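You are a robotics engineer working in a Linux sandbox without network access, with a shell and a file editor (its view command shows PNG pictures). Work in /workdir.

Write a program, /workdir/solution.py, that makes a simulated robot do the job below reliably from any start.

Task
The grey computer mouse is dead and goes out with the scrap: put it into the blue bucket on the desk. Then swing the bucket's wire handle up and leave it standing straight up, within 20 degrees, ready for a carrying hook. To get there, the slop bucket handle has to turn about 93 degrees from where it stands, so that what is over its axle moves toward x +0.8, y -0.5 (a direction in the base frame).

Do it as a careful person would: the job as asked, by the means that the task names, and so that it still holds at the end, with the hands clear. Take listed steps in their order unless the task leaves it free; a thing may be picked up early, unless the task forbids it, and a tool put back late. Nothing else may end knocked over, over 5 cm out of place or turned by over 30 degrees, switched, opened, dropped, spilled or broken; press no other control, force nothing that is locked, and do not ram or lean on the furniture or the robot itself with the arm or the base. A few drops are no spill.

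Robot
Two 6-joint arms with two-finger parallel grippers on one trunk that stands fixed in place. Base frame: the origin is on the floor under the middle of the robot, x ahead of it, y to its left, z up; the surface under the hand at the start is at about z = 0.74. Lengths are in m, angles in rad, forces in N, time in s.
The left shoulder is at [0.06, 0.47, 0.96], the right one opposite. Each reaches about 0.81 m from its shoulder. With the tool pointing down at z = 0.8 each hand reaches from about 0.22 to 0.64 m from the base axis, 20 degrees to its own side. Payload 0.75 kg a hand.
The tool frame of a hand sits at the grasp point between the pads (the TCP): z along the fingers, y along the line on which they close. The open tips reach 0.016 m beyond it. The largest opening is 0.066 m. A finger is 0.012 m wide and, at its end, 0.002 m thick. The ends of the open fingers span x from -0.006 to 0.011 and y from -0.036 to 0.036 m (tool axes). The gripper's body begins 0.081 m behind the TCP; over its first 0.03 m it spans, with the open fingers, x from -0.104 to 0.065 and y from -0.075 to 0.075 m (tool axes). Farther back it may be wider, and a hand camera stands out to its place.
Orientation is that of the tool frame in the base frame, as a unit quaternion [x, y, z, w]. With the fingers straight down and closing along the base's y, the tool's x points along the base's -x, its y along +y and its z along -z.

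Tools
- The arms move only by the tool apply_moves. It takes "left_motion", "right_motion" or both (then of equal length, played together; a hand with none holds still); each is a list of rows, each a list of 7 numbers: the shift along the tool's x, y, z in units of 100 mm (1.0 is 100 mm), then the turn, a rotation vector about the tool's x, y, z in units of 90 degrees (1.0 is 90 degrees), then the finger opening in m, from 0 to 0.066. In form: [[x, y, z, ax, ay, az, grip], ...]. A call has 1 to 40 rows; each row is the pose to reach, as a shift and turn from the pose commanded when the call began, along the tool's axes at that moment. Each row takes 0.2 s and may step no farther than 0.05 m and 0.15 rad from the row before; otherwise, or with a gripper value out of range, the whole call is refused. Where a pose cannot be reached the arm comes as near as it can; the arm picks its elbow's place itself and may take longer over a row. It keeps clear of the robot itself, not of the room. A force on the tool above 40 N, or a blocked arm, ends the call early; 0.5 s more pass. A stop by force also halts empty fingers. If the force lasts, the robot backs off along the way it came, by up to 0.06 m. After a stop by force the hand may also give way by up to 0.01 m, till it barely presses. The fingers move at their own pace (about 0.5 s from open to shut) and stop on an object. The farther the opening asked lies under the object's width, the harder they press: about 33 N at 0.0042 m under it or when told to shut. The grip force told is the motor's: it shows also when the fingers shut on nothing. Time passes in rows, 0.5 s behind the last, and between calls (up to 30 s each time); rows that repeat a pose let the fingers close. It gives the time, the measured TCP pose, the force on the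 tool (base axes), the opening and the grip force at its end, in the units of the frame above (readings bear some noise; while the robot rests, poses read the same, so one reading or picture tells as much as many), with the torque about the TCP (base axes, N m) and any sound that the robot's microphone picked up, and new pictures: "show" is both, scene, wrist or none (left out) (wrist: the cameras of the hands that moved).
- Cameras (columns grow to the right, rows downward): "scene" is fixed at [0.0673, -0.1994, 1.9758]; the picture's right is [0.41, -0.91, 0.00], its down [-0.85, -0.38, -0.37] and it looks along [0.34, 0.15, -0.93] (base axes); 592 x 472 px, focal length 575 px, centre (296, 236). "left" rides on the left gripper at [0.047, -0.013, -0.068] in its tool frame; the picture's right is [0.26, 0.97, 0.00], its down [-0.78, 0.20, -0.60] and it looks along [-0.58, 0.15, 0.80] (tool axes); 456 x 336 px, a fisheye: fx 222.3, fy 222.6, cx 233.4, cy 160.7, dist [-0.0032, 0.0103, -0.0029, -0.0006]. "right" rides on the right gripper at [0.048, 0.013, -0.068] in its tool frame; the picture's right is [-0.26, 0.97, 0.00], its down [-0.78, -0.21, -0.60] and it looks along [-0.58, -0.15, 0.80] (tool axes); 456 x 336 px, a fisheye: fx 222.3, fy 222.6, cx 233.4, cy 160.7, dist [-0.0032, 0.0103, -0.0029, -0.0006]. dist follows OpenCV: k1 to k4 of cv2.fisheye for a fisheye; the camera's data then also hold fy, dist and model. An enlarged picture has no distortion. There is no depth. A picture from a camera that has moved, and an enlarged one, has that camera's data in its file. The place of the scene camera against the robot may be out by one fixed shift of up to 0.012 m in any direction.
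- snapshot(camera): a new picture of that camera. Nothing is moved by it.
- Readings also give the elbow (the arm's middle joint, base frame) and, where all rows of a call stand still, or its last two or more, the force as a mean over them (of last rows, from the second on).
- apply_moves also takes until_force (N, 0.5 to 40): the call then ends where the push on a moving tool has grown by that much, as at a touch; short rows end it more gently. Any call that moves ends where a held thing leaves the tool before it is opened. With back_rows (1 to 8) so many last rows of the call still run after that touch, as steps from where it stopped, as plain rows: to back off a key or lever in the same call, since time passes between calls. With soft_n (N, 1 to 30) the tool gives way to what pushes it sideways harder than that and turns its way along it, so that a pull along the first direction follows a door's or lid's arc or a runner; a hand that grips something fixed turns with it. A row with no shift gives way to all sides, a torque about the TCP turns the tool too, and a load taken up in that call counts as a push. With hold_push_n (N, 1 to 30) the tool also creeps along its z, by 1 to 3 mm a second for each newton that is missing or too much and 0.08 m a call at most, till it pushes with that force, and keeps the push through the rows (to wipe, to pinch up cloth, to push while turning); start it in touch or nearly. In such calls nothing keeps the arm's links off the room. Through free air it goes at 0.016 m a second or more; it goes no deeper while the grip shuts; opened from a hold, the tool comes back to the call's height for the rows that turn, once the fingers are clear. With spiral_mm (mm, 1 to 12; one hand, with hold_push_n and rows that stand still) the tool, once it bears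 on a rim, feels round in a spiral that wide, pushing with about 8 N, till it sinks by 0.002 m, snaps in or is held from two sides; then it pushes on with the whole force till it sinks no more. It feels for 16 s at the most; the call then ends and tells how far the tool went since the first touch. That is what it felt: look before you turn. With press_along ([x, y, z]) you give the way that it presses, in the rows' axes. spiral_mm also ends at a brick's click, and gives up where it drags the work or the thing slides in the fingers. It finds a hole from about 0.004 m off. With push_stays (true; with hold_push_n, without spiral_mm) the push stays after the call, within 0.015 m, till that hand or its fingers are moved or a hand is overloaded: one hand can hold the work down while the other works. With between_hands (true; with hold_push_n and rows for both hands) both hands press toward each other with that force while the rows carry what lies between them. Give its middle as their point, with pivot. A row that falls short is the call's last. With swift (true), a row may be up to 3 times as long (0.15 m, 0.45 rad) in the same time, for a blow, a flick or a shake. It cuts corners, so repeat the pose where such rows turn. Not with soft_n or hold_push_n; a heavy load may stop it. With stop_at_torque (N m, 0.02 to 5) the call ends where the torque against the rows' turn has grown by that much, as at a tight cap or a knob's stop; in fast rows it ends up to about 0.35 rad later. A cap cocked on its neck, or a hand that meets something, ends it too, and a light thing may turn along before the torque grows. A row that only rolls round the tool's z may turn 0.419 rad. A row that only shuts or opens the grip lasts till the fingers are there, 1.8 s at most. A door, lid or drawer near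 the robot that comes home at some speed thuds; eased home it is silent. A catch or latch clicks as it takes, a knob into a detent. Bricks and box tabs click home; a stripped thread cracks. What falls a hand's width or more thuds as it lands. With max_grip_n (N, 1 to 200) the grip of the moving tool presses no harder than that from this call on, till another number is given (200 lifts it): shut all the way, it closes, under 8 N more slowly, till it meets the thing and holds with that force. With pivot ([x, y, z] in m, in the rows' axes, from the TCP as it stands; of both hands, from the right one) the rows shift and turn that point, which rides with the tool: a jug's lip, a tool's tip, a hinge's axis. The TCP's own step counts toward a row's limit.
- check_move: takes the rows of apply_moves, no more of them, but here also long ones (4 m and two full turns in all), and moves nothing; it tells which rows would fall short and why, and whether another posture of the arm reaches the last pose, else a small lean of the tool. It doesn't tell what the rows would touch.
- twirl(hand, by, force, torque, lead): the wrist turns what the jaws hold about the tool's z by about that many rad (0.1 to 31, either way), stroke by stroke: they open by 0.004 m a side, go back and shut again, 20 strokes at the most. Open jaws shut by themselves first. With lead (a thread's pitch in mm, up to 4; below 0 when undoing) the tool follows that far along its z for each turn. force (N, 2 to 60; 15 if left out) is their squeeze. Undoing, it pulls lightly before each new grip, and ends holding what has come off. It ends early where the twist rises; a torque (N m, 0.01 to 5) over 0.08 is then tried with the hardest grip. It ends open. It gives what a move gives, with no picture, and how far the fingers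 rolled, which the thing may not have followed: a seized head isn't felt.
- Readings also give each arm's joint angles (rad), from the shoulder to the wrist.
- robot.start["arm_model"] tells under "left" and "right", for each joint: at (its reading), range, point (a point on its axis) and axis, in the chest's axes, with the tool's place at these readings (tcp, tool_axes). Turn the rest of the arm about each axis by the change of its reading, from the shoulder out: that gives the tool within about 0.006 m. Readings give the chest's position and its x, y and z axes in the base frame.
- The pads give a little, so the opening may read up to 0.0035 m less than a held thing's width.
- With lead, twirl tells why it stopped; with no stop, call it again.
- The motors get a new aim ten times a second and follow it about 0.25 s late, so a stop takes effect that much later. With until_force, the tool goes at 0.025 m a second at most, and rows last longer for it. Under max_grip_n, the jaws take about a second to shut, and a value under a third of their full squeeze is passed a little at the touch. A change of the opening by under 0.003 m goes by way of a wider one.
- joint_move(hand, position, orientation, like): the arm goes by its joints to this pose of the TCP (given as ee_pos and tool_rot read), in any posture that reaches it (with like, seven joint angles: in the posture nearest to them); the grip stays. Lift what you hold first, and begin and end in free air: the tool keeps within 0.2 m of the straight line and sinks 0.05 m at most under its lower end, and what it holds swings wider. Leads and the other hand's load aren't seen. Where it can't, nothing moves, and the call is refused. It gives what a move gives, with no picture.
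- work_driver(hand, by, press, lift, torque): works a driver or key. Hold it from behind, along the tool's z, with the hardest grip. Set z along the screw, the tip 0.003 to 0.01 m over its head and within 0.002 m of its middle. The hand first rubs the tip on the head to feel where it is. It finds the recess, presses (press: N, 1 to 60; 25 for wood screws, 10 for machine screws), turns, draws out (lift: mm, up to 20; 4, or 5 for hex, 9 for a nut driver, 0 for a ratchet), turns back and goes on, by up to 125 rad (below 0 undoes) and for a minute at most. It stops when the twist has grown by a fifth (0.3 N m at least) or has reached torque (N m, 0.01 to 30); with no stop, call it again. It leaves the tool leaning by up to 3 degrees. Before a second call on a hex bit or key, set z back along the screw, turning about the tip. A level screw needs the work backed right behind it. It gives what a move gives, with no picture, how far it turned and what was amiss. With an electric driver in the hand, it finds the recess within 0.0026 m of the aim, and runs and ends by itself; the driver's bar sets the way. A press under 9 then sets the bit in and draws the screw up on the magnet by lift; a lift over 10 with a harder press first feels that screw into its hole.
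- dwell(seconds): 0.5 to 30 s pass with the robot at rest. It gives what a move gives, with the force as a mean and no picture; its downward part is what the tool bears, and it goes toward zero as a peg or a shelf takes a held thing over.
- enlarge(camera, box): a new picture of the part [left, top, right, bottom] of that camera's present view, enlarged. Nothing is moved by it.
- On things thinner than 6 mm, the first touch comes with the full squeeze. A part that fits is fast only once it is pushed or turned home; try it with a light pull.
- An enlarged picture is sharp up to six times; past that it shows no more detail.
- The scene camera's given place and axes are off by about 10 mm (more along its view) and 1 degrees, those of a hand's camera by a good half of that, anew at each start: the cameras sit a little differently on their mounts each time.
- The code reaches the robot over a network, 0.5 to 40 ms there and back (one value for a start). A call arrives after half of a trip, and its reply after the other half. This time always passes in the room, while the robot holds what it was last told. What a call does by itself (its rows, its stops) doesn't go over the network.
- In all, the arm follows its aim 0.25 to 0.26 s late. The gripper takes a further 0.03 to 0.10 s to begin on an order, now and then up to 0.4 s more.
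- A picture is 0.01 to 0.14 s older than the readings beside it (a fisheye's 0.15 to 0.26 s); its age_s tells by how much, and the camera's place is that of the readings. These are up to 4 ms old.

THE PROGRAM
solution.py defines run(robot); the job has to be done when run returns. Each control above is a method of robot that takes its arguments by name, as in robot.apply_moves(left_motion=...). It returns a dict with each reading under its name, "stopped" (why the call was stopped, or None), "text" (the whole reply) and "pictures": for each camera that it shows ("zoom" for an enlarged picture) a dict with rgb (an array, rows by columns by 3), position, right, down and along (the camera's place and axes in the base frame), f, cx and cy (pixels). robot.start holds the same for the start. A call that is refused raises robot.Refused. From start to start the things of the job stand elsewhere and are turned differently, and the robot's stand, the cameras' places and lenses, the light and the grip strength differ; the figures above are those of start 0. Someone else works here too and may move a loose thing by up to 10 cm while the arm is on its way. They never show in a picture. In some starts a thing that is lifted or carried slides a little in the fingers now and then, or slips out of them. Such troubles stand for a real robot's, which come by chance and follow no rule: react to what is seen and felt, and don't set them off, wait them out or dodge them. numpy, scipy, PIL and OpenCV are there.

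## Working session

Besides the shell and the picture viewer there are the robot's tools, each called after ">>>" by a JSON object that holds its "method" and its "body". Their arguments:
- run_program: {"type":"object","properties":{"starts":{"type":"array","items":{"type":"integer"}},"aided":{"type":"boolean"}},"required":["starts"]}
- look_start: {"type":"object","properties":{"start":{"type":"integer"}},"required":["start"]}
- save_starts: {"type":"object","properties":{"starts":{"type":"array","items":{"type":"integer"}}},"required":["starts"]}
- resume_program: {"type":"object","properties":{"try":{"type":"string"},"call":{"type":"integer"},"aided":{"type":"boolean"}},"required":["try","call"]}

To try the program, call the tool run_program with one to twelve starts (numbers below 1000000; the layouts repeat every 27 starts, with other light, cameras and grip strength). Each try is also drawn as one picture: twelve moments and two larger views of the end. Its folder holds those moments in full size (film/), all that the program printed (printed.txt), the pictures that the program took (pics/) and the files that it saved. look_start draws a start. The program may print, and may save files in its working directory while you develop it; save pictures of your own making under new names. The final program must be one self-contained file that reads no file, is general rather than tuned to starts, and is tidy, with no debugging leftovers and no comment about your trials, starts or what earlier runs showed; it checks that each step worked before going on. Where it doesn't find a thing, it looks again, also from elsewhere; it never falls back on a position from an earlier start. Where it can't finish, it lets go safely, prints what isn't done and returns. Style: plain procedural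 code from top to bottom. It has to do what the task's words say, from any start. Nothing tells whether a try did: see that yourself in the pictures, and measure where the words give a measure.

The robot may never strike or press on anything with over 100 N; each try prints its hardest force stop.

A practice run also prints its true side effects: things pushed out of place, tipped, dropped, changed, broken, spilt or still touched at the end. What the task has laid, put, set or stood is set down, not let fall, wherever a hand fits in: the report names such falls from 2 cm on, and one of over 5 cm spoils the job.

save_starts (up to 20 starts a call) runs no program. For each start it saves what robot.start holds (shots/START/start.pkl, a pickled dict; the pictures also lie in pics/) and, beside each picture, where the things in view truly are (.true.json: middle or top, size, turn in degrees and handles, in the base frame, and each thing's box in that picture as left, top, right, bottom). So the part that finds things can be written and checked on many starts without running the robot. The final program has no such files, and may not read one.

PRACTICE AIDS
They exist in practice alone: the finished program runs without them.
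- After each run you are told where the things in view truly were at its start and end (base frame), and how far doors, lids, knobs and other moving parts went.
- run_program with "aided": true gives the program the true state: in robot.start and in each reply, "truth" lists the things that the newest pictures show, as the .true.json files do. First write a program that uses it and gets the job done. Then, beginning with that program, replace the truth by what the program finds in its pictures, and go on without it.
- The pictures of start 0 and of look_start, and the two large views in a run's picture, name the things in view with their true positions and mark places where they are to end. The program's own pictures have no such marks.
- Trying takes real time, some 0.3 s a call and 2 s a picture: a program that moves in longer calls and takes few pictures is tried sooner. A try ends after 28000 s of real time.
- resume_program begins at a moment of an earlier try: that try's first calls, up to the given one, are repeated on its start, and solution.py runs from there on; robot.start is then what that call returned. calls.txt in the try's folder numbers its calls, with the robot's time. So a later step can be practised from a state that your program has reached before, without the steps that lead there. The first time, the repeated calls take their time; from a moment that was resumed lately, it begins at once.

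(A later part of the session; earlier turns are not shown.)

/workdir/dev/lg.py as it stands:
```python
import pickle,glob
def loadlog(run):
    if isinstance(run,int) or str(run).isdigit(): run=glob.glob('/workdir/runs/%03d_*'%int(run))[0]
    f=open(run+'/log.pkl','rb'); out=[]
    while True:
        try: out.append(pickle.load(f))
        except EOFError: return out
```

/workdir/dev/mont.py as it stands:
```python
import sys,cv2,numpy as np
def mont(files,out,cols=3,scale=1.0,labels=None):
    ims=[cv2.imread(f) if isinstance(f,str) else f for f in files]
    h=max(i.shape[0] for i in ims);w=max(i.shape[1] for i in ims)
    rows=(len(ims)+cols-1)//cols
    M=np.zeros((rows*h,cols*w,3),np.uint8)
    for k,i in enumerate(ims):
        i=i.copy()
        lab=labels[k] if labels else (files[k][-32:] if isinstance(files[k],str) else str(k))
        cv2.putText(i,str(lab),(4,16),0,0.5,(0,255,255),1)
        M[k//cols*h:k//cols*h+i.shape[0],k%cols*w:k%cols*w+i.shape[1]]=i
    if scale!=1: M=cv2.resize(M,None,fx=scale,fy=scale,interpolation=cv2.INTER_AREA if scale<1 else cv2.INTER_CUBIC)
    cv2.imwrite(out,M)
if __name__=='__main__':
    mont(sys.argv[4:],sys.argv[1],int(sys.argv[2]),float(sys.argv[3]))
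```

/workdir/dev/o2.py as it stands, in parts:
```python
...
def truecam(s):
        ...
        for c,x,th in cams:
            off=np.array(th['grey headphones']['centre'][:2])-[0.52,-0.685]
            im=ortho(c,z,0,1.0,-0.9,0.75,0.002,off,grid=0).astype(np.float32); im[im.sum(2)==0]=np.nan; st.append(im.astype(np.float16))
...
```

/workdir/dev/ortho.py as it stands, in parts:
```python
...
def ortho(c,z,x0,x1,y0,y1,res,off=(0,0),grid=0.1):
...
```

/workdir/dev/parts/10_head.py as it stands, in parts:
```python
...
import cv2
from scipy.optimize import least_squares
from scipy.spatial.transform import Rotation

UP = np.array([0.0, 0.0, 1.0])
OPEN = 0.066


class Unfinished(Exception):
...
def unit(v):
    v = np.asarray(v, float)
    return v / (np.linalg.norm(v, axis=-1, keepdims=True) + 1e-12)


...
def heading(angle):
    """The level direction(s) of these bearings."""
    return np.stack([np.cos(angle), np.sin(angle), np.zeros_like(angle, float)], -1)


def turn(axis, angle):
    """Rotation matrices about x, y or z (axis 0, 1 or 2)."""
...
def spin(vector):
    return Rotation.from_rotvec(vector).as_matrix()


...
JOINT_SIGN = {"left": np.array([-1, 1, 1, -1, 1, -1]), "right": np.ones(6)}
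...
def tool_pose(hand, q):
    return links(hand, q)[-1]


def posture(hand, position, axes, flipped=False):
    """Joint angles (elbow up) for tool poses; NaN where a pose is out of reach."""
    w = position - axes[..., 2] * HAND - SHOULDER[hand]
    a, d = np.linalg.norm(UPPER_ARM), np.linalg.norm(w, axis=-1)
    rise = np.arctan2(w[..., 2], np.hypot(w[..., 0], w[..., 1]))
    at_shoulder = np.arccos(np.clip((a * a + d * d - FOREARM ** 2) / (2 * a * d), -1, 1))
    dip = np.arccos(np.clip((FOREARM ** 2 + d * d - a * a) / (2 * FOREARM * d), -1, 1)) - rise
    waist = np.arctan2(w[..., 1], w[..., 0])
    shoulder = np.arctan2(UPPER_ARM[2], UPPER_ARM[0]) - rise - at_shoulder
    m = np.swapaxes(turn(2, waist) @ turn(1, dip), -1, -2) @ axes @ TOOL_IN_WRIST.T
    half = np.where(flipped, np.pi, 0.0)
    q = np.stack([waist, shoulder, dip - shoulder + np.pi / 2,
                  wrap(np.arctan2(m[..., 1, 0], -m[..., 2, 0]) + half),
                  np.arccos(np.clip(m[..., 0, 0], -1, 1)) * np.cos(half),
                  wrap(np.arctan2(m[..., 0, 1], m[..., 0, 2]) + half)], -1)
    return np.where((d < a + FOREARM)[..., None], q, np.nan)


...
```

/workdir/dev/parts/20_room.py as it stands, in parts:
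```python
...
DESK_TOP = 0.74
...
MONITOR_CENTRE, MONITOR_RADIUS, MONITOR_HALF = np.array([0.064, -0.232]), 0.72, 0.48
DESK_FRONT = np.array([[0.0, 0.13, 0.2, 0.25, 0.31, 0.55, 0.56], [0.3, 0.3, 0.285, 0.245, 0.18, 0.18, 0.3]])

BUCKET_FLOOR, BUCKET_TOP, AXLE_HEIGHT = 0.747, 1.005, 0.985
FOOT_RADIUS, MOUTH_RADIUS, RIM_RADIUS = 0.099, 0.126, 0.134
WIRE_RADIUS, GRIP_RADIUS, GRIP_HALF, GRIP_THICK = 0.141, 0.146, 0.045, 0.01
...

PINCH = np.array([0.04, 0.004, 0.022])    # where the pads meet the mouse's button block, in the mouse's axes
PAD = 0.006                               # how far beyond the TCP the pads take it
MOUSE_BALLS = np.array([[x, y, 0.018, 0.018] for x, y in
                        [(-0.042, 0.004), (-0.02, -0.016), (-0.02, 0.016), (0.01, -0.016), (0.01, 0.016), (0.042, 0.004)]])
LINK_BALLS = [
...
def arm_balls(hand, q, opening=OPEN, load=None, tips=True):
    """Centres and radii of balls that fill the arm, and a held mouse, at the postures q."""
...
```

View /workdir/dev/m1.png

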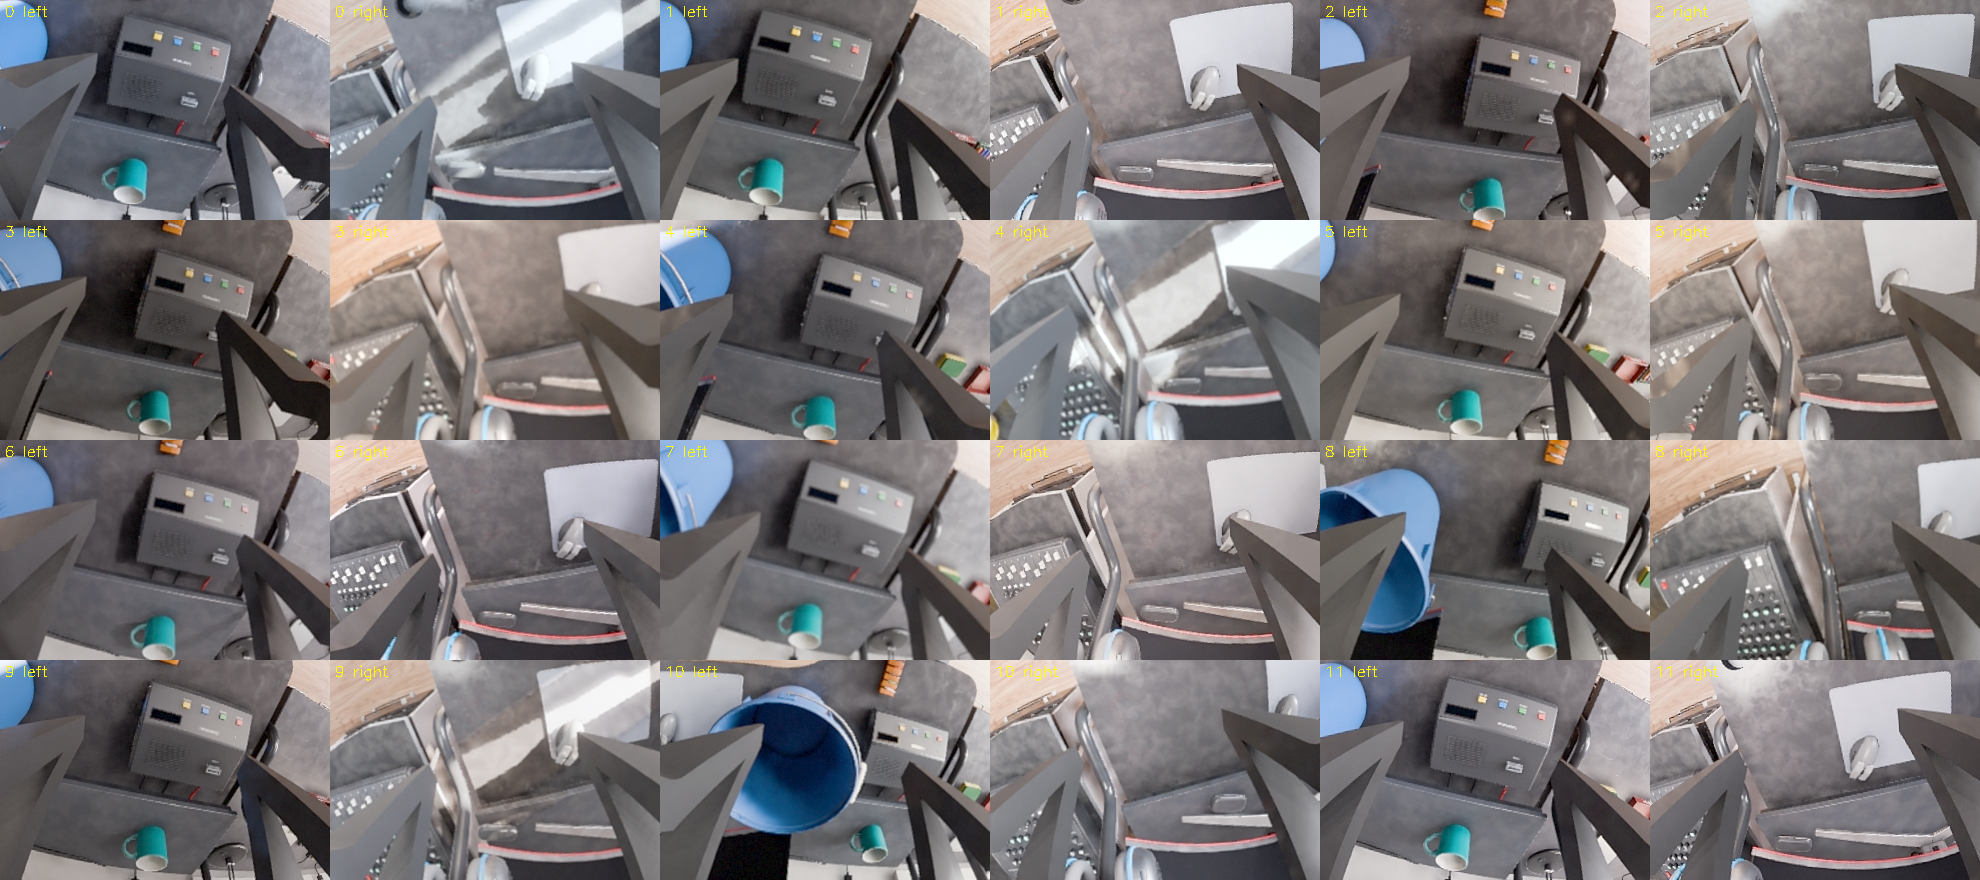

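View /workdir/dev/m2.png

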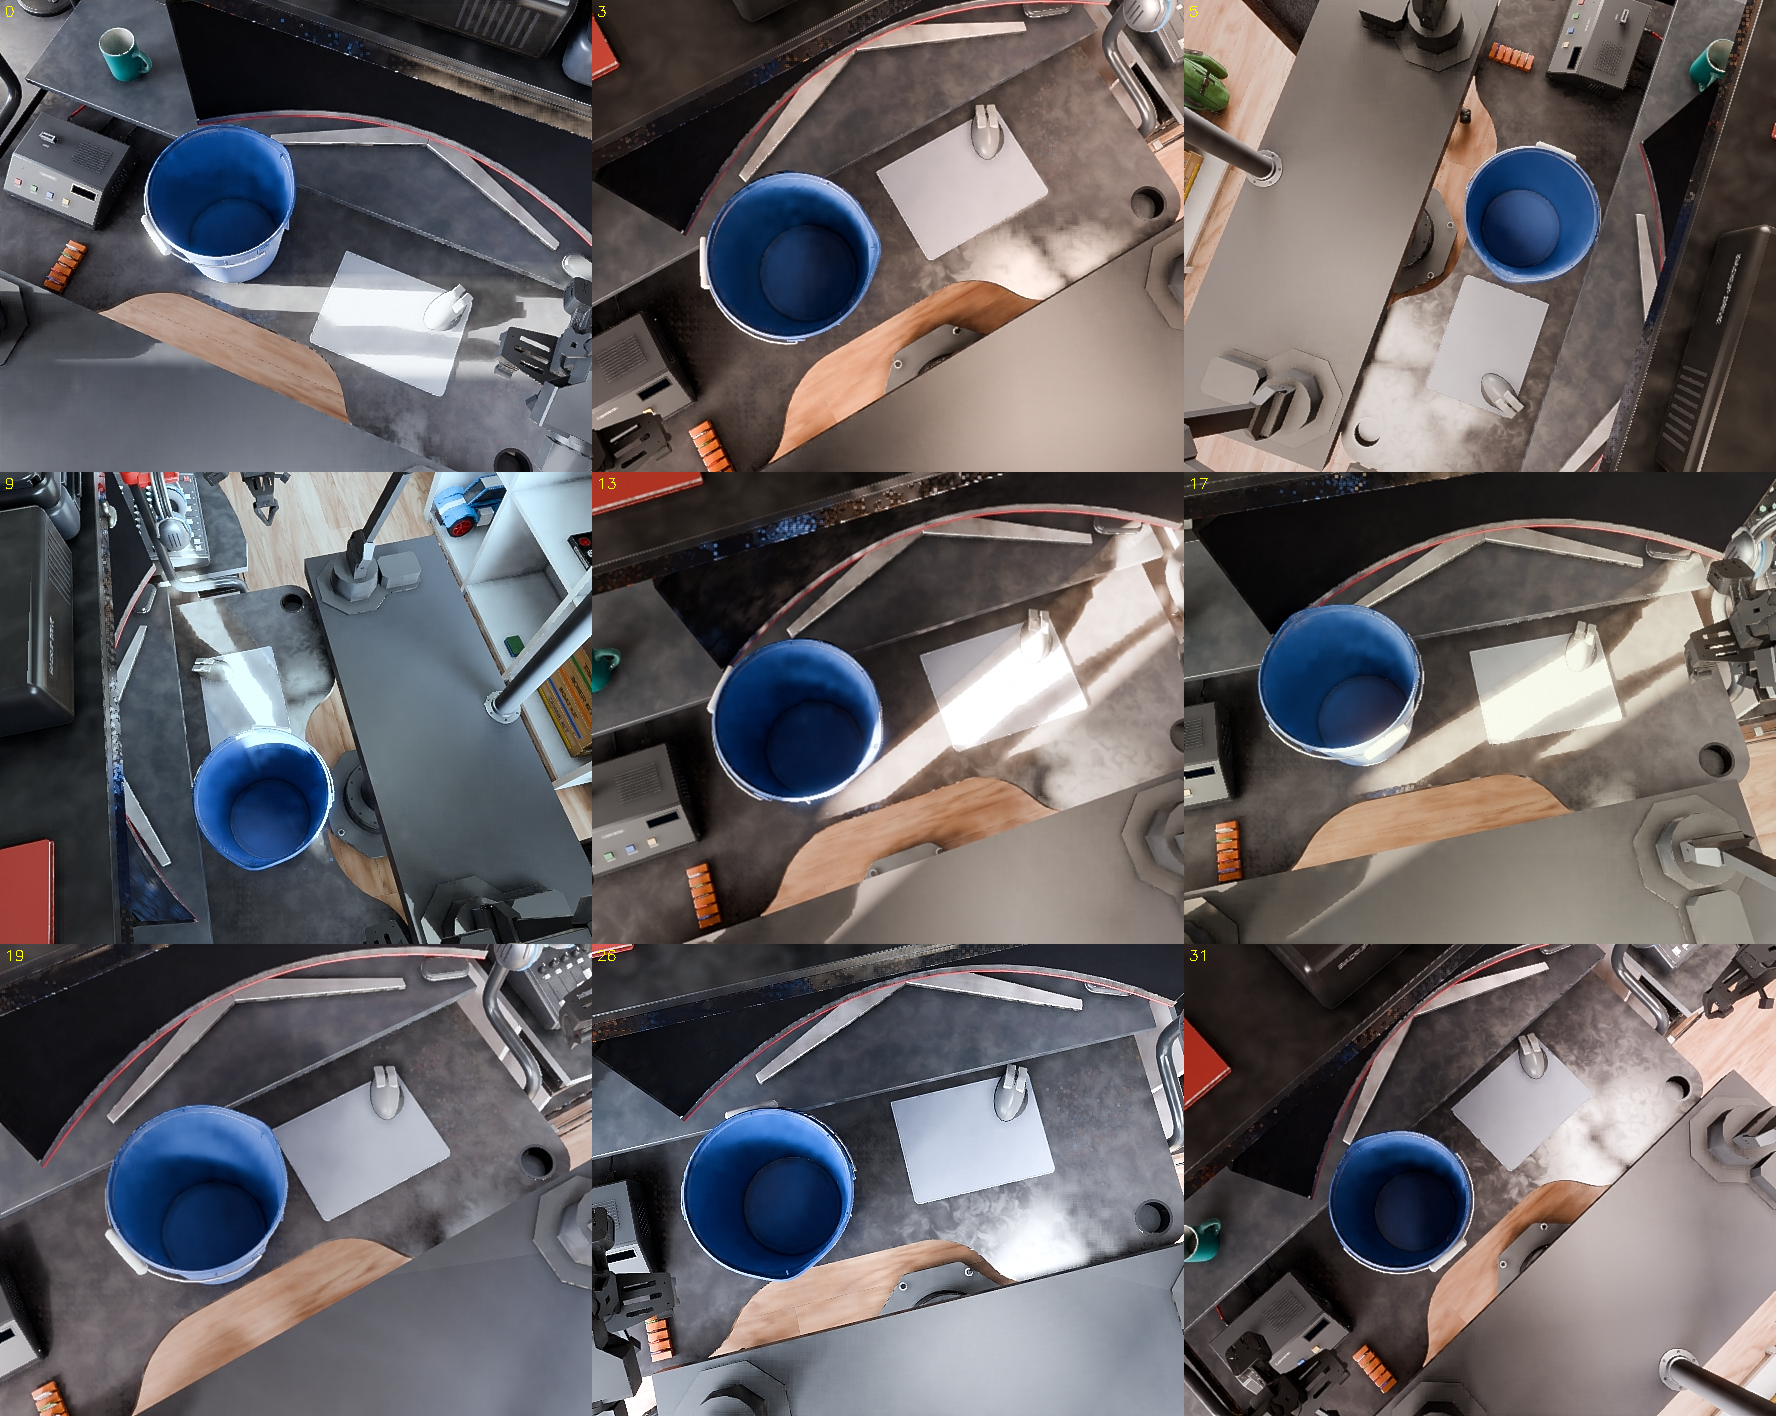

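```bash
cd /workdir
python3 - <<'E'
import sys; sys.path.insert(0,'dev')
from o2 import *
cams=[truecam(s) for s in range(40)]
import pickle
pickle.dump([({k:v for k,v in c.items() if k!='rgb'},x) for c,x,th in cams],open('dev/truecams.pkl','wb'))
ims=[];lab=[]
for z,x0,x1 in ((0.74,0.1,0.5),(0.845,0.5,0.9)):
    st=[]
    for c,x,th in cams:
        off=np.array(th['grey headphones']['centre'][:2])-[0.52,-0.685]
        im=ortho(c,z,x0,x1,-0.8,0.7,0.002,off,grid=0).astype(np.float32); im[im.sum(2)==0]=np.nan; st.append(im.astype(np.float16))
    st=np.array(st); im=np.concatenate([np.nan_to_num(np.nanmedian(st[:,k:k+50].astype(np.float32),0)).astype(np.uint8) for k in range(0,200,50)])
    im=cv2.resize(im,None,fx=2.5,fy=2.5,interpolation=cv2.INTER_CUBIC)
    for x in np.arange(x0,x1,0.05):
        for y in np.arange(-0.8,0.7,0.05):
            cv2.circle(im,(int(round((0.7-y)/0.0008)),int(round((x1-x)/0.0008))),1,(0,255,0),-1)
            cv2.putText(im,'%.2f'%y,(int((0.7-y)/0.0008)-14,495),0,0.35,(0,255,255))
        cv2.putText(im,'%.2f'%x,(0,int((x1-x)/0.0008)+4),0,0.35,(0,255,255))
    ims.append(im);lab.append(z)
mont(ims,'dev/m1.png',1,1,lab)
E
```

```text
(no output)
```

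View /workdir/dev/m1.png

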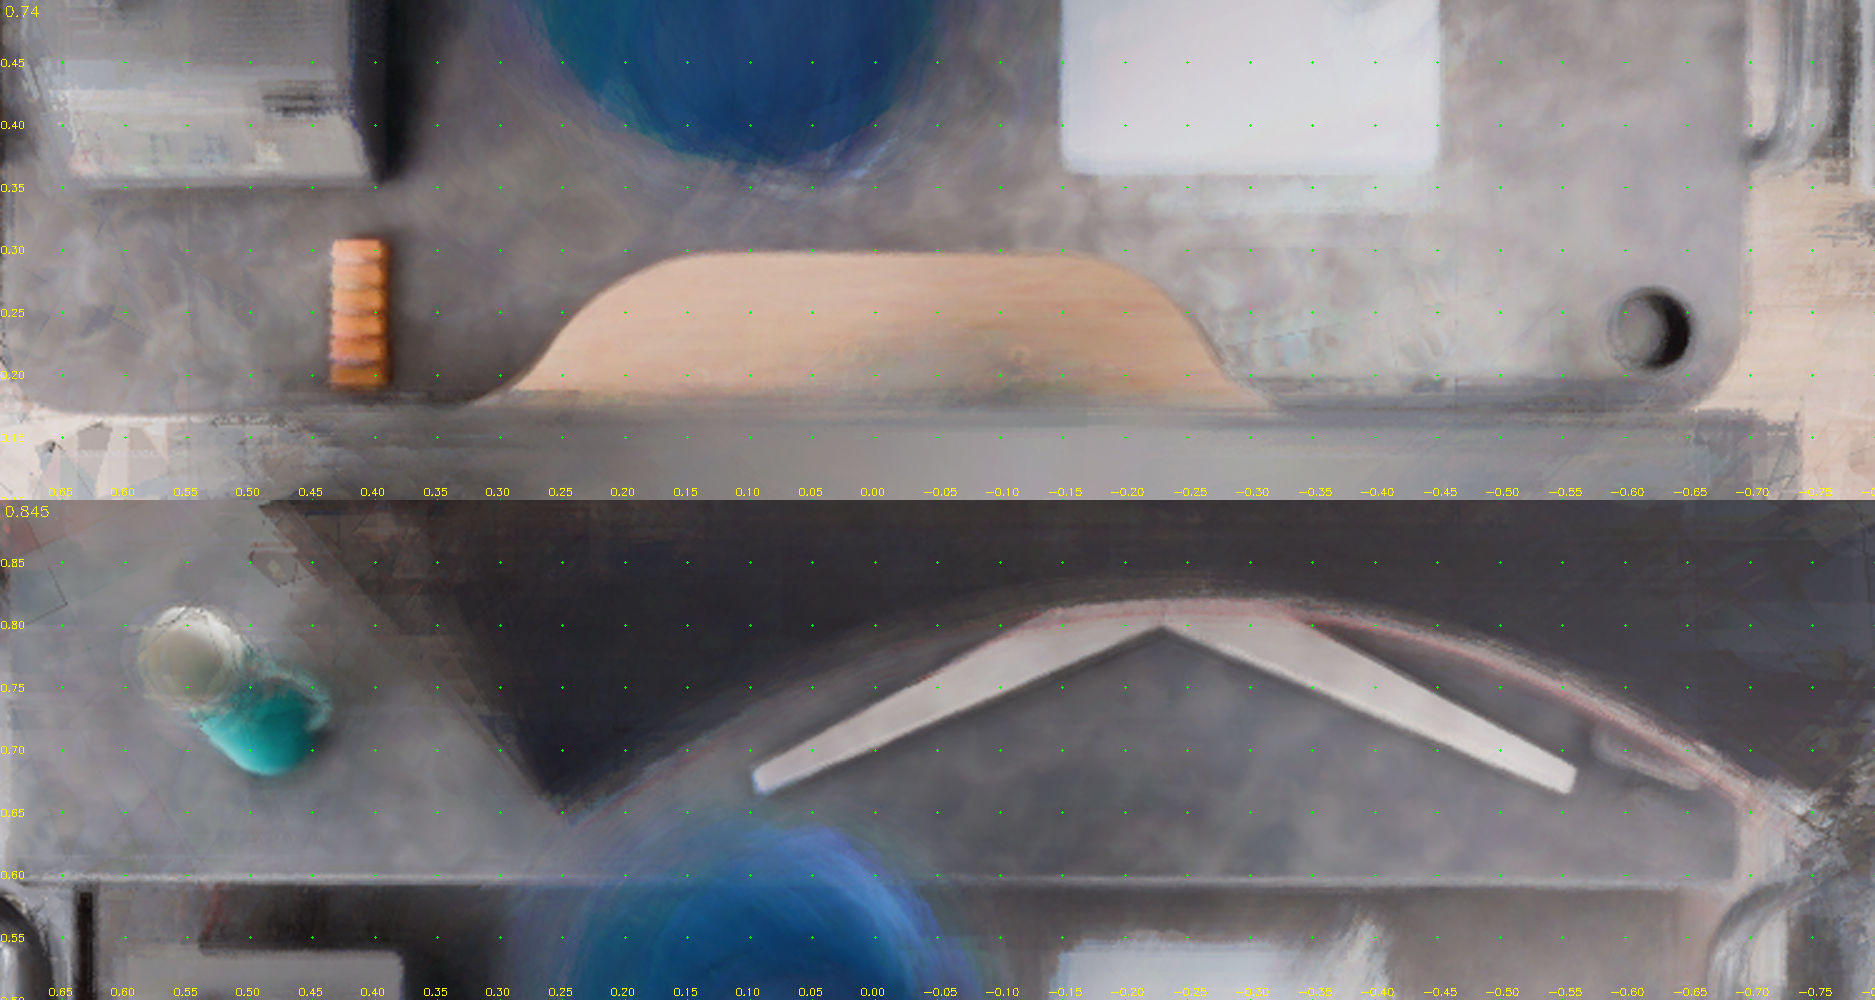

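```bash
cd /workdir && cat > dev/parts/22_looks.py <<'E'
# ---------------------------------------------------------------- how things look

def solid(points, shade, against=0):
    """A convex part. `against` is 1 if it is lighter than any background, -1 if darker, else 0."""
    hull = ConvexHull(points)
    edges = [(i, j, *np.delete(corners, k)) for i, corners in enumerate(hull.simplices)
             for k, j in enumerate(hull.neighbors[i]) if i < j]
    edges = np.array(edges)
    return {"faces": np.unique(hull.equations.round(5), axis=0), "sides": hull.equations[edges[:, :2]],
            "ends": hull.points[edges[:, 2:]], "middle": hull.points.mean(0), "shade": shade, "against": against}


def ring(a, b, z, count=24, centre=(0.0, 0.0)):
    return heading(np.arange(count) * 2 * np.pi / count) * [a, b, 0] + [*centre, z]


def dome(centre, a, b, c):
    return np.vstack([ring(a * np.cos(t), b * np.cos(t), centre[2] + c * np.sin(t), 20, centre[:2])
                      for t in np.linspace(0, 1.4, 6)])


def prism(profile, y0, y1):
    return np.array([[x, y, z] for x, z in profile for y in (y0, y1)])


def strokes(corners, z):
    corners = np.column_stack([corners, np.full(len(corners), z)])
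    return np.stack([corners[:-1], corners[1:]], 1)


BUTTON = [(0.0005, 0.028), (0.0005, 0.037), (0.0215, 0.0355), (0.029, 0.0327), (0.0555, 0.018), (0.057, 0.0125), (0.054, 0.012)]
MOUSE_PARTS = [
    solid(np.vstack([ring(0.0605, 0.0325, z, 20) for z in (0.0, 0.003)]), 0, -1),
    solid(dome((0.0, 0.0, 0.0032), 0.059, 0.031, 0.0335), 2),
    solid(dome((-0.011, -0.016, 0.0032), 0.045, 0.0255, 0.02), 1),
    solid(prism(BUTTON, 0.004, 0.0205), 3),
    solid(prism(BUTTON, -0.004, -0.0205), 3),
    solid(prism(ring(0.0085, 0.0085, 0, 10, (0.024, 0.029))[:, :2], -0.003, 0.003), 0, -1),
]
BUCKET_PARTS = [
    solid(np.vstack([ring(FOOT_RADIUS, FOOT_RADIUS, DESK_TOP, 36), ring(MOUTH_RADIUS, MOUTH_RADIUS, BUCKET_TOP - 0.001, 36)]), 1, 1),
    solid(np.vstack([np.vstack([ring(RIM_RADIUS, RIM_RADIUS, z, 48), ring(0.02, 0.02, z, 12, (0.02 - SPOUT_RADIUS, 0))])
                     for z in (BUCKET_TOP - 0.012, BUCKET_TOP - 0.002)]), 1, 1),
]
GRIP_PARTS = [solid(prism(ring(GRIP_THICK, GRIP_THICK, 0, 12, (GRIP_RADIUS, 0))[:, :2], -GRIP_HALF, GRIP_HALF), 1, 1)]
FINGER_TIP = np.array([[0.0065, 0.0, 0.014], [0.0065, 0.001, 0.014], [-0.006, 0.0, 0.016], [-0.006, 0.001, 0.016],
                       [0.0173, 0.0, -0.03], [0.0173, 0.018, -0.03], [-0.018, 0.002, -0.03], [-0.018, 0.018, -0.03]])
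FINGER_ROOT = np.array([[x, y, z] for x, z in ((0.02, -0.028), (-0.02, -0.028), (0.03, -0.05), (0.03, -0.08), (-0.036, -0.08))
                        for y in (0.0, 0.028)])
DESK_LINES = np.vstack([
    strokes(np.vstack([CUT_OUT[::-1] * [1, -1], CUT_OUT]), DESK_TOP),
    strokes([(0.77, -0.063), (0.684, 0.098), (0.665, 0.091), (0.798, -0.231), (0.665, -0.555), (0.684, -0.561), (0.77, -0.401)], 0.845),
    strokes(ring(0.032, 0.032, 0, 16, (0.238, -0.62))[:, :2], DESK_TOP),
    strokes([(0.19, 0.39), (0.307, 0.39), (0.307, 0.432), (0.19, 0.432)], 0.748),
])
# The size (m) of the details by which each thing is told.
GRAIN = {"mouse": 0.002, "bucket": 0.005, "handle": 0.003, "desk": 0.006, "left": 0.0008, "right": 0.0008}


def finger_parts(points, width):
    return [solid((points + [0, width / 2, 0]) * [1, side, 1], 0) for side in (1, -1)]


def parts_of(world, thing):
    if thing in HANDS:
        return finger_parts(FINGER_TIP, world[thing]["width"])
    return {"mouse": MOUSE_PARTS, "bucket": BUCKET_PARTS, "handle": GRIP_PARTS, "desk": []}[thing]


def crossing(part, points, eye, margin=0.0):
    """Where the lines from the points (0) to the eye (1) enter and leave a part; NaN if they miss it."""
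    normals, offsets = part["faces"][:, :3], part["faces"][:, 3] - margin
    rate = (eye - points) @ normals.T + 1e-12
    at = -(points @ normals.T + offsets) / rate
    enter, leave = np.where(rate < 0, at, -np.inf).max(1), np.where(rate > 0, at, np.inf).min(1)
    return np.where(enter < leave, [enter, leave], np.nan)


def dotted(ends, spacing):
    """Points at even spacing on these strokes, and the strokes' directions there."""
    along = ends[:, 1] - ends[:, 0]
    run = np.r_[0, np.cumsum(np.linalg.norm(along, axis=1))]
    marks = np.arange(spacing / 2, run[-1], spacing)
    k = np.searchsorted(run, marks) - 1
    return ends[k, 0] + unit(along[k]) * (marks - run[k])[:, None], unit(along[k])


def silhouette(parts, eye, spacing):
    """Rows of point, direction and contrast (1: lighter inside, -1: darker, 0: either) on the parts' visible outlines."""
    rows = []
    for part in parts:
        facing = part["sides"] @ np.r_[eye, 1] > 0
        points, along = dotted(part["ends"][facing[:, 0] != facing[:, 1]], spacing)
        along *= np.sign(np.sum(np.cross(along, points - eye) * (points - part["middle"]), 1))[:, None]
        contrast, depth, shown = np.full(len(points), part["against"]), np.full(len(points), -np.inf), np.ones(len(points), bool)
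        for other in parts:
            if other is not part:
                leave = crossing(other, points, eye)[1]
                nearer = leave > depth
                depth[nearer], contrast[nearer] = leave[nearer], np.sign(part["shade"] - other["shade"])
                shown[nearer] = part["shade"] != other["shade"]
        rows.append(np.column_stack([points, along, contrast])[shown & (depth < 0)])
    return np.vstack(rows)


E
cat > dev/parts/24_belief.py <<'E'
# ---------------------------------------------------------------- what is believed, and how surely

# The unknowns, with how far off each may be at first. An arm's joints are off by a steady part and by
# a part ("play") that changes with the posture; cameras by a shift and a turn in their own axes.
DOUBT = {
    "desk": [0.1, 0.3],
    "bucket": [0.3, 0.3, 3.0],
    "handle": [0.02],
    "mouse": [0.3, 0.3, 0.0015, 3.0, 0.015, 0.015],
    "scene camera": [0.008, 0.008, 0.014, 0.011, 0.011, 0.011],
    **{hand + part: doubt for hand in HANDS for part, doubt in (
        ("", [0.014, 0.022, 0.03, 0.045, 0.05, 0.05]),
        (" play", [0.004, 0.005, 0.007, 0.008, 0.008, 0.008]),
        (" camera", [0.004, 0.004, 0.006, 0.008, 0.008, 0.008]))},
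}
ENDS = np.cumsum([len(doubt) for doubt in DOUBT.values()])
SLOT = {name: slice(end - len(doubt), end) for (name, doubt), end in zip(DOUBT.items(), ENDS)}


def chain(a, b):
    """The pose b, given in the frame a."""
    return a[0] + (a[1] @ b[0][..., None])[..., 0], a[1] @ b[1]


def inverse(a):
    return -a[1].T @ a[0], a[1].T


def camera_pose(picture):
    return np.array(picture["position"]), Rotation.from_matrix(
        np.column_stack([picture[k] for k in ("right", "down", "along")])).as_matrix()


def frame(world, name, state=None):
    """Origin and axes of a thing, a hand or a camera, by the believed state or by other states."""
    state = world["state"] if state is None else state
    v = state[..., SLOT[name]]
    if name in HANDS:
        return tool_pose(name, world[name]["read"] + v + state[..., SLOT[name + " play"]])
    if name.endswith("camera"):
        mounted = chain(world[name], (v[..., :3], spin(v[..., 3:])))
        return mounted if name == "scene camera" else chain(frame(world, name.split()[0], state), mounted)
    if name == "mouse":
        axes = turn(2, v[..., 3]) @ turn(0, v[..., 4]) @ turn(1, v[..., 5])
        pose = v[..., :3] - axes @ PINCH, axes
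        return chain(frame(world, world["holder"], state), pose) if world["holder"] else pose
    if name == "handle":
        return chain(frame(world, "bucket", state), (AXLE_HEIGHT * UP, turn(1, -v[..., 0])))
    return v[..., :2] @ np.eye(2, 3), turn(2, v[..., 2] if name == "bucket" else 0 * v[..., 0])


def loosened(cover, name, doubt):
    """The covariance with more doubt about one of the unknowns."""
    cover = cover.copy()
    cover[SLOT[name], SLOT[name]] += np.diag(np.square(doubt))
    return cover


def assume(world, name, values, doubt):
    """Begin anew with one of the unknowns."""
    world["state"][SLOT[name]] = values
    world["cover"][SLOT[name], :] = world["cover"][:, SLOT[name]] = 0
    world["cover"] = loosened(world["cover"], name, doubt)


def pixels(picture, eye, points):
    x, y, z = np.moveaxis((points - eye[0][..., None, :]) @ eye[1], -1, 0)
    if picture.get("model") == "fisheye":
        off = np.hypot(x, y) + 1e-9
        angle = np.arctan2(off, z)
        scale = angle * np.polyval([*picture["dist"][::-1], 1], np.minimum(angle, 1.5) ** 2) / off
    else:
        scale = 1 / np.maximum(z, 1e-3)
    return np.stack([picture["cx"] + picture["f"] * scale * x, picture["cy"] + picture.get("fy", picture["f"]) * scale * y], -1)


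def sighted(world, picture, thing, points, state):
    """The pixels of points that are given in a thing's own frame."""
    origin, axes = frame(world, thing, state)
    eye = frame(world, picture["camera"] + " camera", state)
    return pixels(picture, eye, origin[..., None, :] + points @ np.swapaxes(axes, -1, -2))


def outline(world, picture, thing, state):
    """The edges that a thing would show: their points, pixels, outward normals and contrasts, and pixels per metre."""
    camera = picture["camera"]
    eye, (origin, axes) = frame(world, camera + " camera", state), frame(world, thing, state)
    spacing = 1.5 * GRAIN[thing]
    if thing == "desk":
        rows = np.pad(np.hstack(dotted(DESK_LINES, spacing)), ((0, 0), (0, 1)))
    else:
        rows = silhouette(parts_of(world, thing), (eye[0] - origin) @ axes, spacing)
    points = origin + rows[:, :3] @ axes.T
    at = pixels(picture, eye, points)
    normals = unit(pixels(picture, eye, points + 1e-4 * rows[:, 3:6] @ axes.T) - at)[:, ::-1] * [1, -1]
    height, width = picture["clear"].shape
    shown = picture["clear"][np.clip(at[:, 1], 0, height - 1).astype(int), np.clip(at[:, 0], 0, width - 1).astype(int)]
    if thing in HANDS:
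        shown = rows[:, 2] > FINGER_ROOT[:, 2].max()
    elif thing != "bucket":
        centre, turned = frame(world, "bucket", state)
        enter = [crossing(part, (points - centre) @ turned, (eye[0] - centre) @ turned)[0] for part in BUCKET_PARTS]
        shown &= (np.linalg.norm((points - centre)[:, :2], axis=1) < FOOT_RADIUS) | ~np.any((np.array(enter) > 0) & (np.array(enter) < 1), 0)
    return {"thing": thing, "points": rows[shown, :3], "at": at[shown], "normals": normals[shown], "contrast": rows[shown, 6],
            "scale": picture["f"] / np.linalg.norm(points.mean(0) - eye[0]), "whole": len(rows)}


def settle(world, picture, marks, state, cover):
    """The state that best fits both the belief and the edges found, its covariance, and what misfit is left."""
    trust = np.linalg.inv(cover)
    for _ in range(3):
        trials = state + 1e-5 * np.eye(len(state) + 1, len(state))
        misfit = np.hstack([np.sum((sighted(world, picture, m["thing"], m["points"], trials) - m["found"]) * m["normals"], -1) / m["blur"]
                            for m in marks])
        slope, misfit = (misfit[:-1] - misfit[-1]) / 1e-5, misfit[-1]
        share = np.hstack([m["weight"] * min(1.0, 25 / (m["weight"].sum() + 1)) for m in marks])
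        weight = share / (1 + misfit ** 2)
        sharpness = trust + (slope * weight) @ slope.T
        state = state - np.linalg.solve(sharpness, trust @ (state - world["state"]) + slope @ (weight * misfit))
    change = state - world["state"]
    return state, np.linalg.inv(sharpness), change @ trust @ change + share @ np.log1p(misfit ** 2)


# ---------------------------------------------------------------- finding things in pictures

def prepared(world, camera, picture):
    """A picture with a mask of what the robot itself does not hide."""
    picture = dict(picture, camera=camera)
    eye = frame(world, camera + " camera")
    clear = np.zeros(picture["rgb"].shape[:2], np.uint8)
    clear[3:-3, 3:-3] = 1
    for hand in HANDS:
        if hand == camera:
            for part in finger_parts(FINGER_TIP, world[hand]["width"]) + finger_parts(FINGER_ROOT, world[hand]["width"]):
                rim = cv2.convexHull(sighted(world, picture, hand, dotted(part["ends"], 0.002)[0], None).astype(np.int32))
                cv2.polylines(cv2.fillConvexPoly(clear, rim, 0), [rim], True, 0, 7)
        else:
            for centre, radius in zip(*arm_balls(hand, joints(world, hand))):
                if (centre - eye[0]) @ eye[1][:, 2] > 0.05:
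                    u, v = pixels(picture, eye, centre[None])[0]
                    cv2.circle(clear, (int(u), int(v)), int(picture["f"] * (radius + 0.012) / np.linalg.norm(centre - eye[0])), 0, -1)
    if picture.get("model") == "fisheye":
        clear &= cv2.circle(np.zeros_like(clear), (int(picture["cx"]), int(picture["cy"])), int(1.04 * picture["f"]), 1, -1)
    picture["clear"] = clear > 0
    return picture


def slopes(picture, thing, blur):
    """The picture's gradient, in units of the least that counts as an edge: of blueness for the bucket, else of brightness."""
    rgb = cv2.GaussianBlur(picture["rgb"].astype(np.float32), (0, 0), blur)
    grey = rgb.mean(2)
    level = cv2.blur(grey, (int(8 * blur) | 1,) * 2) + 20
    tone, least = (rgb[..., 2] - rgb[..., 0], 0.03) if thing == "bucket" else (grey, 0.012)
    return np.dstack(np.gradient(tone)[::-1]) * (blur / least / level)[..., None]


def seek(world, picture, thing, states, reach):
    """Shift a thing's outline over the picture, by up to `reach` (m), for each of these states: (score, state, edges), best first."""
    drawn = [(state, outline(world, picture, thing, state)) for state in states]
    cell = max(GRAIN[thing] * drawn[0][1]["scale"], 1.0)
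    g = slopes(picture, thing, max(0.7, 0.35 * cell))
    size = np.linalg.norm(g, axis=2)
    u, v = np.moveaxis(g / (size[..., None] + 1e-6), -1, 0)
    field = np.dstack([u, v, u * u - v * v, 2 * u * v]) * (size ** 2 / (size ** 2 + 1))[..., None]
    field = cv2.GaussianBlur(cv2.resize(field, None, fx=1 / cell, fy=1 / cell, interpolation=cv2.INTER_AREA), (0, 0), 0.7)
    span = int(reach * drawn[0][1]["scale"] / cell)
    finds = []
    for state, edges in drawn:
        if len(edges["at"]) < 12:
            continue
        cells = np.round((edges["at"] + 0.5) / cell - 0.5).astype(int)
        corner, (u, v), sign = cells.min(0), edges["normals"].T, edges["contrast"]
        stamp = np.zeros((*(cells.max(0) - corner + 1)[::-1], 4), np.float32)
        even = 1 - 0.4 * np.abs(sign)
        np.add.at(stamp, tuple((cells - corner).T[::-1]), np.column_stack([-0.6 * sign * u, -0.6 * sign * v, even * (u * u - v * v), even * 2 * u * v]))
        window = cv2.warpAffine(field, np.column_stack([np.eye(2), span - corner]), (stamp.shape[1] + 2 * span, stamp.shape[0] + 2 * span))
        _, score, _, where = cv2.minMaxLoc(cv2.matchTemplate(window, stamp, cv2.TM_CCORR))
        edges["found"] = edges["at"] + (np.array(where) - span) * cell
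        finds.append((score / np.sqrt(len(cells) * edges["whole"]), state, edges))
    return sorted(finds, key=lambda find: -find[0])


def match(picture, edges, blur):
    """Look across each expected edge for the real one, about `blur` pixels off."""
    steps = np.linspace(-2.5, 2.5, 21) * max(blur, 1.0)
    spots = (edges["at"][:, None] + steps[:, None] * edges["normals"][:, None]).astype(np.float32)
    fine = max(0.7, 0.25 * GRAIN[edges["thing"]] * edges["scale"])
    g = cv2.remap(picture.setdefault(edges["thing"], None) if edges["thing"] in picture else
                  picture.setdefault(edges["thing"], slopes(picture, edges["thing"], fine)), spots, None, cv2.INTER_LINEAR)
    across = np.sum(g * edges["normals"][:, None], -1)
    across = np.where(edges["contrast"][:, None] == 0, np.abs(across), np.maximum(-across * edges["contrast"][:, None], 0))
    worth = (across ** 2 / (np.sum(g * g, -1) + 1e-6)) ** 4 * across ** 2 / (across ** 2 + 1)
    before, here, after = across[:, :-2], across[:, 1:-1], across[:, 2:]
    worth = worth[:, 1:-1] * (here >= before) * (here > after)
    best = np.arange(len(g)), np.argmax(worth * here ** 0.3 * np.exp(-0.25 * (steps[1:-1] / steps[14]) ** 2), 1)
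    part = 0.5 * (before - after)[best] / np.minimum((before - 2 * here + after)[best], -1e-6)
    off = steps[1:-1][best[1]] + np.clip(part, -0.5, 0.5) * (steps[1] - steps[0])
    return dict(edges, found=edges["at"] + off[:, None] * edges["normals"], weight=worth[best], blur=blur, off=off)


def refine(world, picture, find, cover):
    """Fit a find to the picture's edges: the share of its outline that is borne out, the state and the matched edges."""
    _, state, edges = find
    grain = max(GRAIN[edges["thing"]] * edges["scale"], 1.0)
    pins = [dict(edges, normals=np.tile(way, (len(edges["at"]), 1)), weight=np.full(len(edges["at"]), 1e4), blur=2 * grain)
            for way in np.eye(2)]
    for _ in range(2):
        state = settle(world, picture, pins, state, cover)[0]
    for share in (1.5, 1.0, 0.7, 0.5, 0.35, 0.3):
        edges = outline(world, picture, edges["thing"], state)
        if len(edges["at"]) < 12:
            return 0.0, state, edges
        edges = match(picture, edges, max(share * grain, 0.6))
        state = settle(world, picture, [edges], state, cover)[0]
    borne = edges["weight"] * np.exp(-0.25 * (edges["off"] / edges["blur"]) ** 2)
    return borne.sum() / max(len(borne), 0.5 * edges["whole"]), state, edges


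E
python3 - <<'E'
import re
p='/workdir/dev/parts/10_head.py'; s=open(p).read()
s=s.replace("from scipy.optimize import least_squares\n","from scipy.spatial import ConvexHull\n").replace("OPEN = 0.066\n","OPEN = 0.066\nHANDS = (\"left\", \"right\")\n")
open(p,'w').write(s)
p='/workdir/dev/parts/20_room.py'; s=open(p).read()
s=s.replace("DESK_FRONT = np.array([[0.0, 0.13, 0.2, 0.25, 0.31, 0.55, 0.56], [0.3, 0.3, 0.285, 0.245, 0.18, 0.18, 0.3]])","CUT_OUT = np.array([[0.298, 0.14], [0.291, 0.18], [0.275, 0.21], [0.25, 0.243], [0.21, 0.272], [0.19, 0.295]])")
s=s.replace("FOOT_RADIUS, MOUTH_RADIUS, RIM_RADIUS = 0.099, 0.126, 0.134","FOOT_RADIUS, MOUTH_RADIUS, RIM_RADIUS, SPOUT_RADIUS = 0.099, 0.126, 0.134, 0.142")
s=s.replace("PINCH = np.array([0.04, 0.004, 0.022]) ","PINCH = np.array([0.04, 0.0, 0.022])   ").replace("(-0.042, 0.004), (-0.02, -0.016), (-0.02, 0.016), (0.01, -0.016), (0.01, 0.016), (0.042, 0.004)","(-0.042, 0.0), (-0.02, -0.022), (-0.02, 0.013), (0.01, -0.018), (0.01, 0.013), (0.042, 0.0)")
open(p,'w').write(s)
E
cat > dev/vt.py <<'E'
import sys,time,pickle; sys.path.insert(0,'/workdir/dev')
from ortho import load
from mont import mont
from lg import loadlog
from scipy.optimize import least_squares
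for f in ('10_head','20_room','22_looks','24_belief'): exec(open(f'/workdir/dev/parts/{f}.py').read())
np.set_printoptions(precision=4,suppress=True,linewidth=220)
def joints(world,hand): return world[hand]['read']+world['state'][SLOT[hand]]+world['state'][SLOT[hand+' play']]
def upd(w,r):
    if 'left_ee_pos' not in r: return
    for h in HANDS: w.setdefault(h,{}).update(read=np.delete(np.array(r[h+'_joint angles']),2)*JOINT_SIGN[h],width=r[h+'_grip_width'])
def mk(d,th=None):
    w=dict(state=np.zeros(ENDS[-1]),cover=np.diag(np.concatenate(list(DOUBT.values()))**2),holder=None); upd(w,d)
    w['scene camera']=camera_pose(d['pictures']['scene'])
    for h in HANDS: w[h+' camera']=chain(inverse(tool_pose(h,w[h]['read'])),camera_pose(d['pictures'][h]))
    if th: settruth(w,th)
    return w
def truthvals(th):
    b=th['slop bucket']; m=th['grey mouse']; a=np.radians(m['yaw']+90)
    return {'desk':np.array(th['grey headphones']['centre'][:2])-[0.52,-0.685],'bucket':np.r_[b['centre'][:2],np.radians(b['yaw']-90)],'handle':[np.radians(90-th['slop bucket handle']['now'])],
     'mouse':np.r_[np.r_[m['centre'][:2],m['foot_top_z'][0]]+turn(2,a)@(PINCH+[0,0.0045,0]),a,0,0]}
def settruth(w,th):
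    for k,v in truthvals(th).items(): w['state'][SLOT[k]]=v
def draw(pic,edgesl,size=440,pad=25,box=None,mask=False):
    at=np.vstack([e['at'] for e in edgesl]); c=(at.max(0)+at.min(0))/2; h=(at.max(0)-at.min(0)).max()/2+pad
    if box: c,h=np.array(box[:2]),box[2]
    s=size/2/h; src=np.ascontiguousarray(pic['rgb'][...,::-1]); src=(255*(src/255)**0.7).astype(np.uint8)
    if mask: src[~pic['clear'],2]=120
    im=cv2.warpAffine(src,np.array([[s,0,size/2-s*c[0]],[0,s,size/2-s*c[1]]]),(size,size),flags=cv2.INTER_CUBIC)
    for e in edgesl:
        ok=e['weight']*np.exp(-0.25*(e['off']/e['blur'])**2) if 'off' in e else np.ones(len(e['at']))
        for p,o in zip((e['at']-c)*s+size/2,ok): cv2.circle(im,(int(round(p[0])),int(round(p[1]))),1,(0,255,0) if o>0.4 else (0,0,255),-1)
    return im
E
cat > dev/t1.py <<'E'
exec(open('dev/vt.py').read())
log=loadlog(12); d=log[0][3]; th={t['name']:t for t in d['truth']}
w=mk(d,th); ims=[];lab=[]
for n,name,kw,r,st in log[1:]:
    upd(w,r)
    for k,c in (r.get('pictures') or {}).items():
        cam=kw['camera']
        if cam!='scene' and k=='zoom': continue
        thing='mouse' if n==1 or 2<n<35 else cam if 35<=n<42 else 'bucket'
        t=time.time(); pic=prepared(w,cam,c); f=seek(w,pic,thing,[w['state']],0.012 if thing in HANDS else 0.04); t1=time.time()
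        q,x,e=refine(w,pic,f[0],w['cover']); print(n,thing,'%.2f %.2f'%(f[0][0],q),len(e['at']),'%.2f %.2f s'%(t1-t,time.time()-t1))
        ims.append(draw(pic,[e],mask=thing=='bucket',size=380)); lab.append('%d %.2f'%(n,q))
mont(ims,'dev/m1.png',5,1,lab)
E
python3 dev/t1.py
```

```text
Traceback (most recent call last):
  File "/workdir/dev/t1.py", line 10, in <module>
    t=time.time(); pic=prepared(w,cam,c); f=seek(w,pic,thing,[w['state']],0.012 if thing in HANDS else 0.04); t1=time.time()
                                            ~~~~^^^^^^^^^^^^^^^^^^^^^^^^^^^^^^^^^^^^^^^^^^^^^^^^^^^^^^^^^^^^
  File "<string>", line 177, in seek
cv2.error: OpenCV(4.12.0) /io/opencv/modules/imgproc/src/templmatch.cpp:1168: error: (-215:Assertion failed) (depth == CV_8U || depth == CV_32F) && type == _templ.type() && _img.dims() <= 2 in function 'matchTemplate'
```

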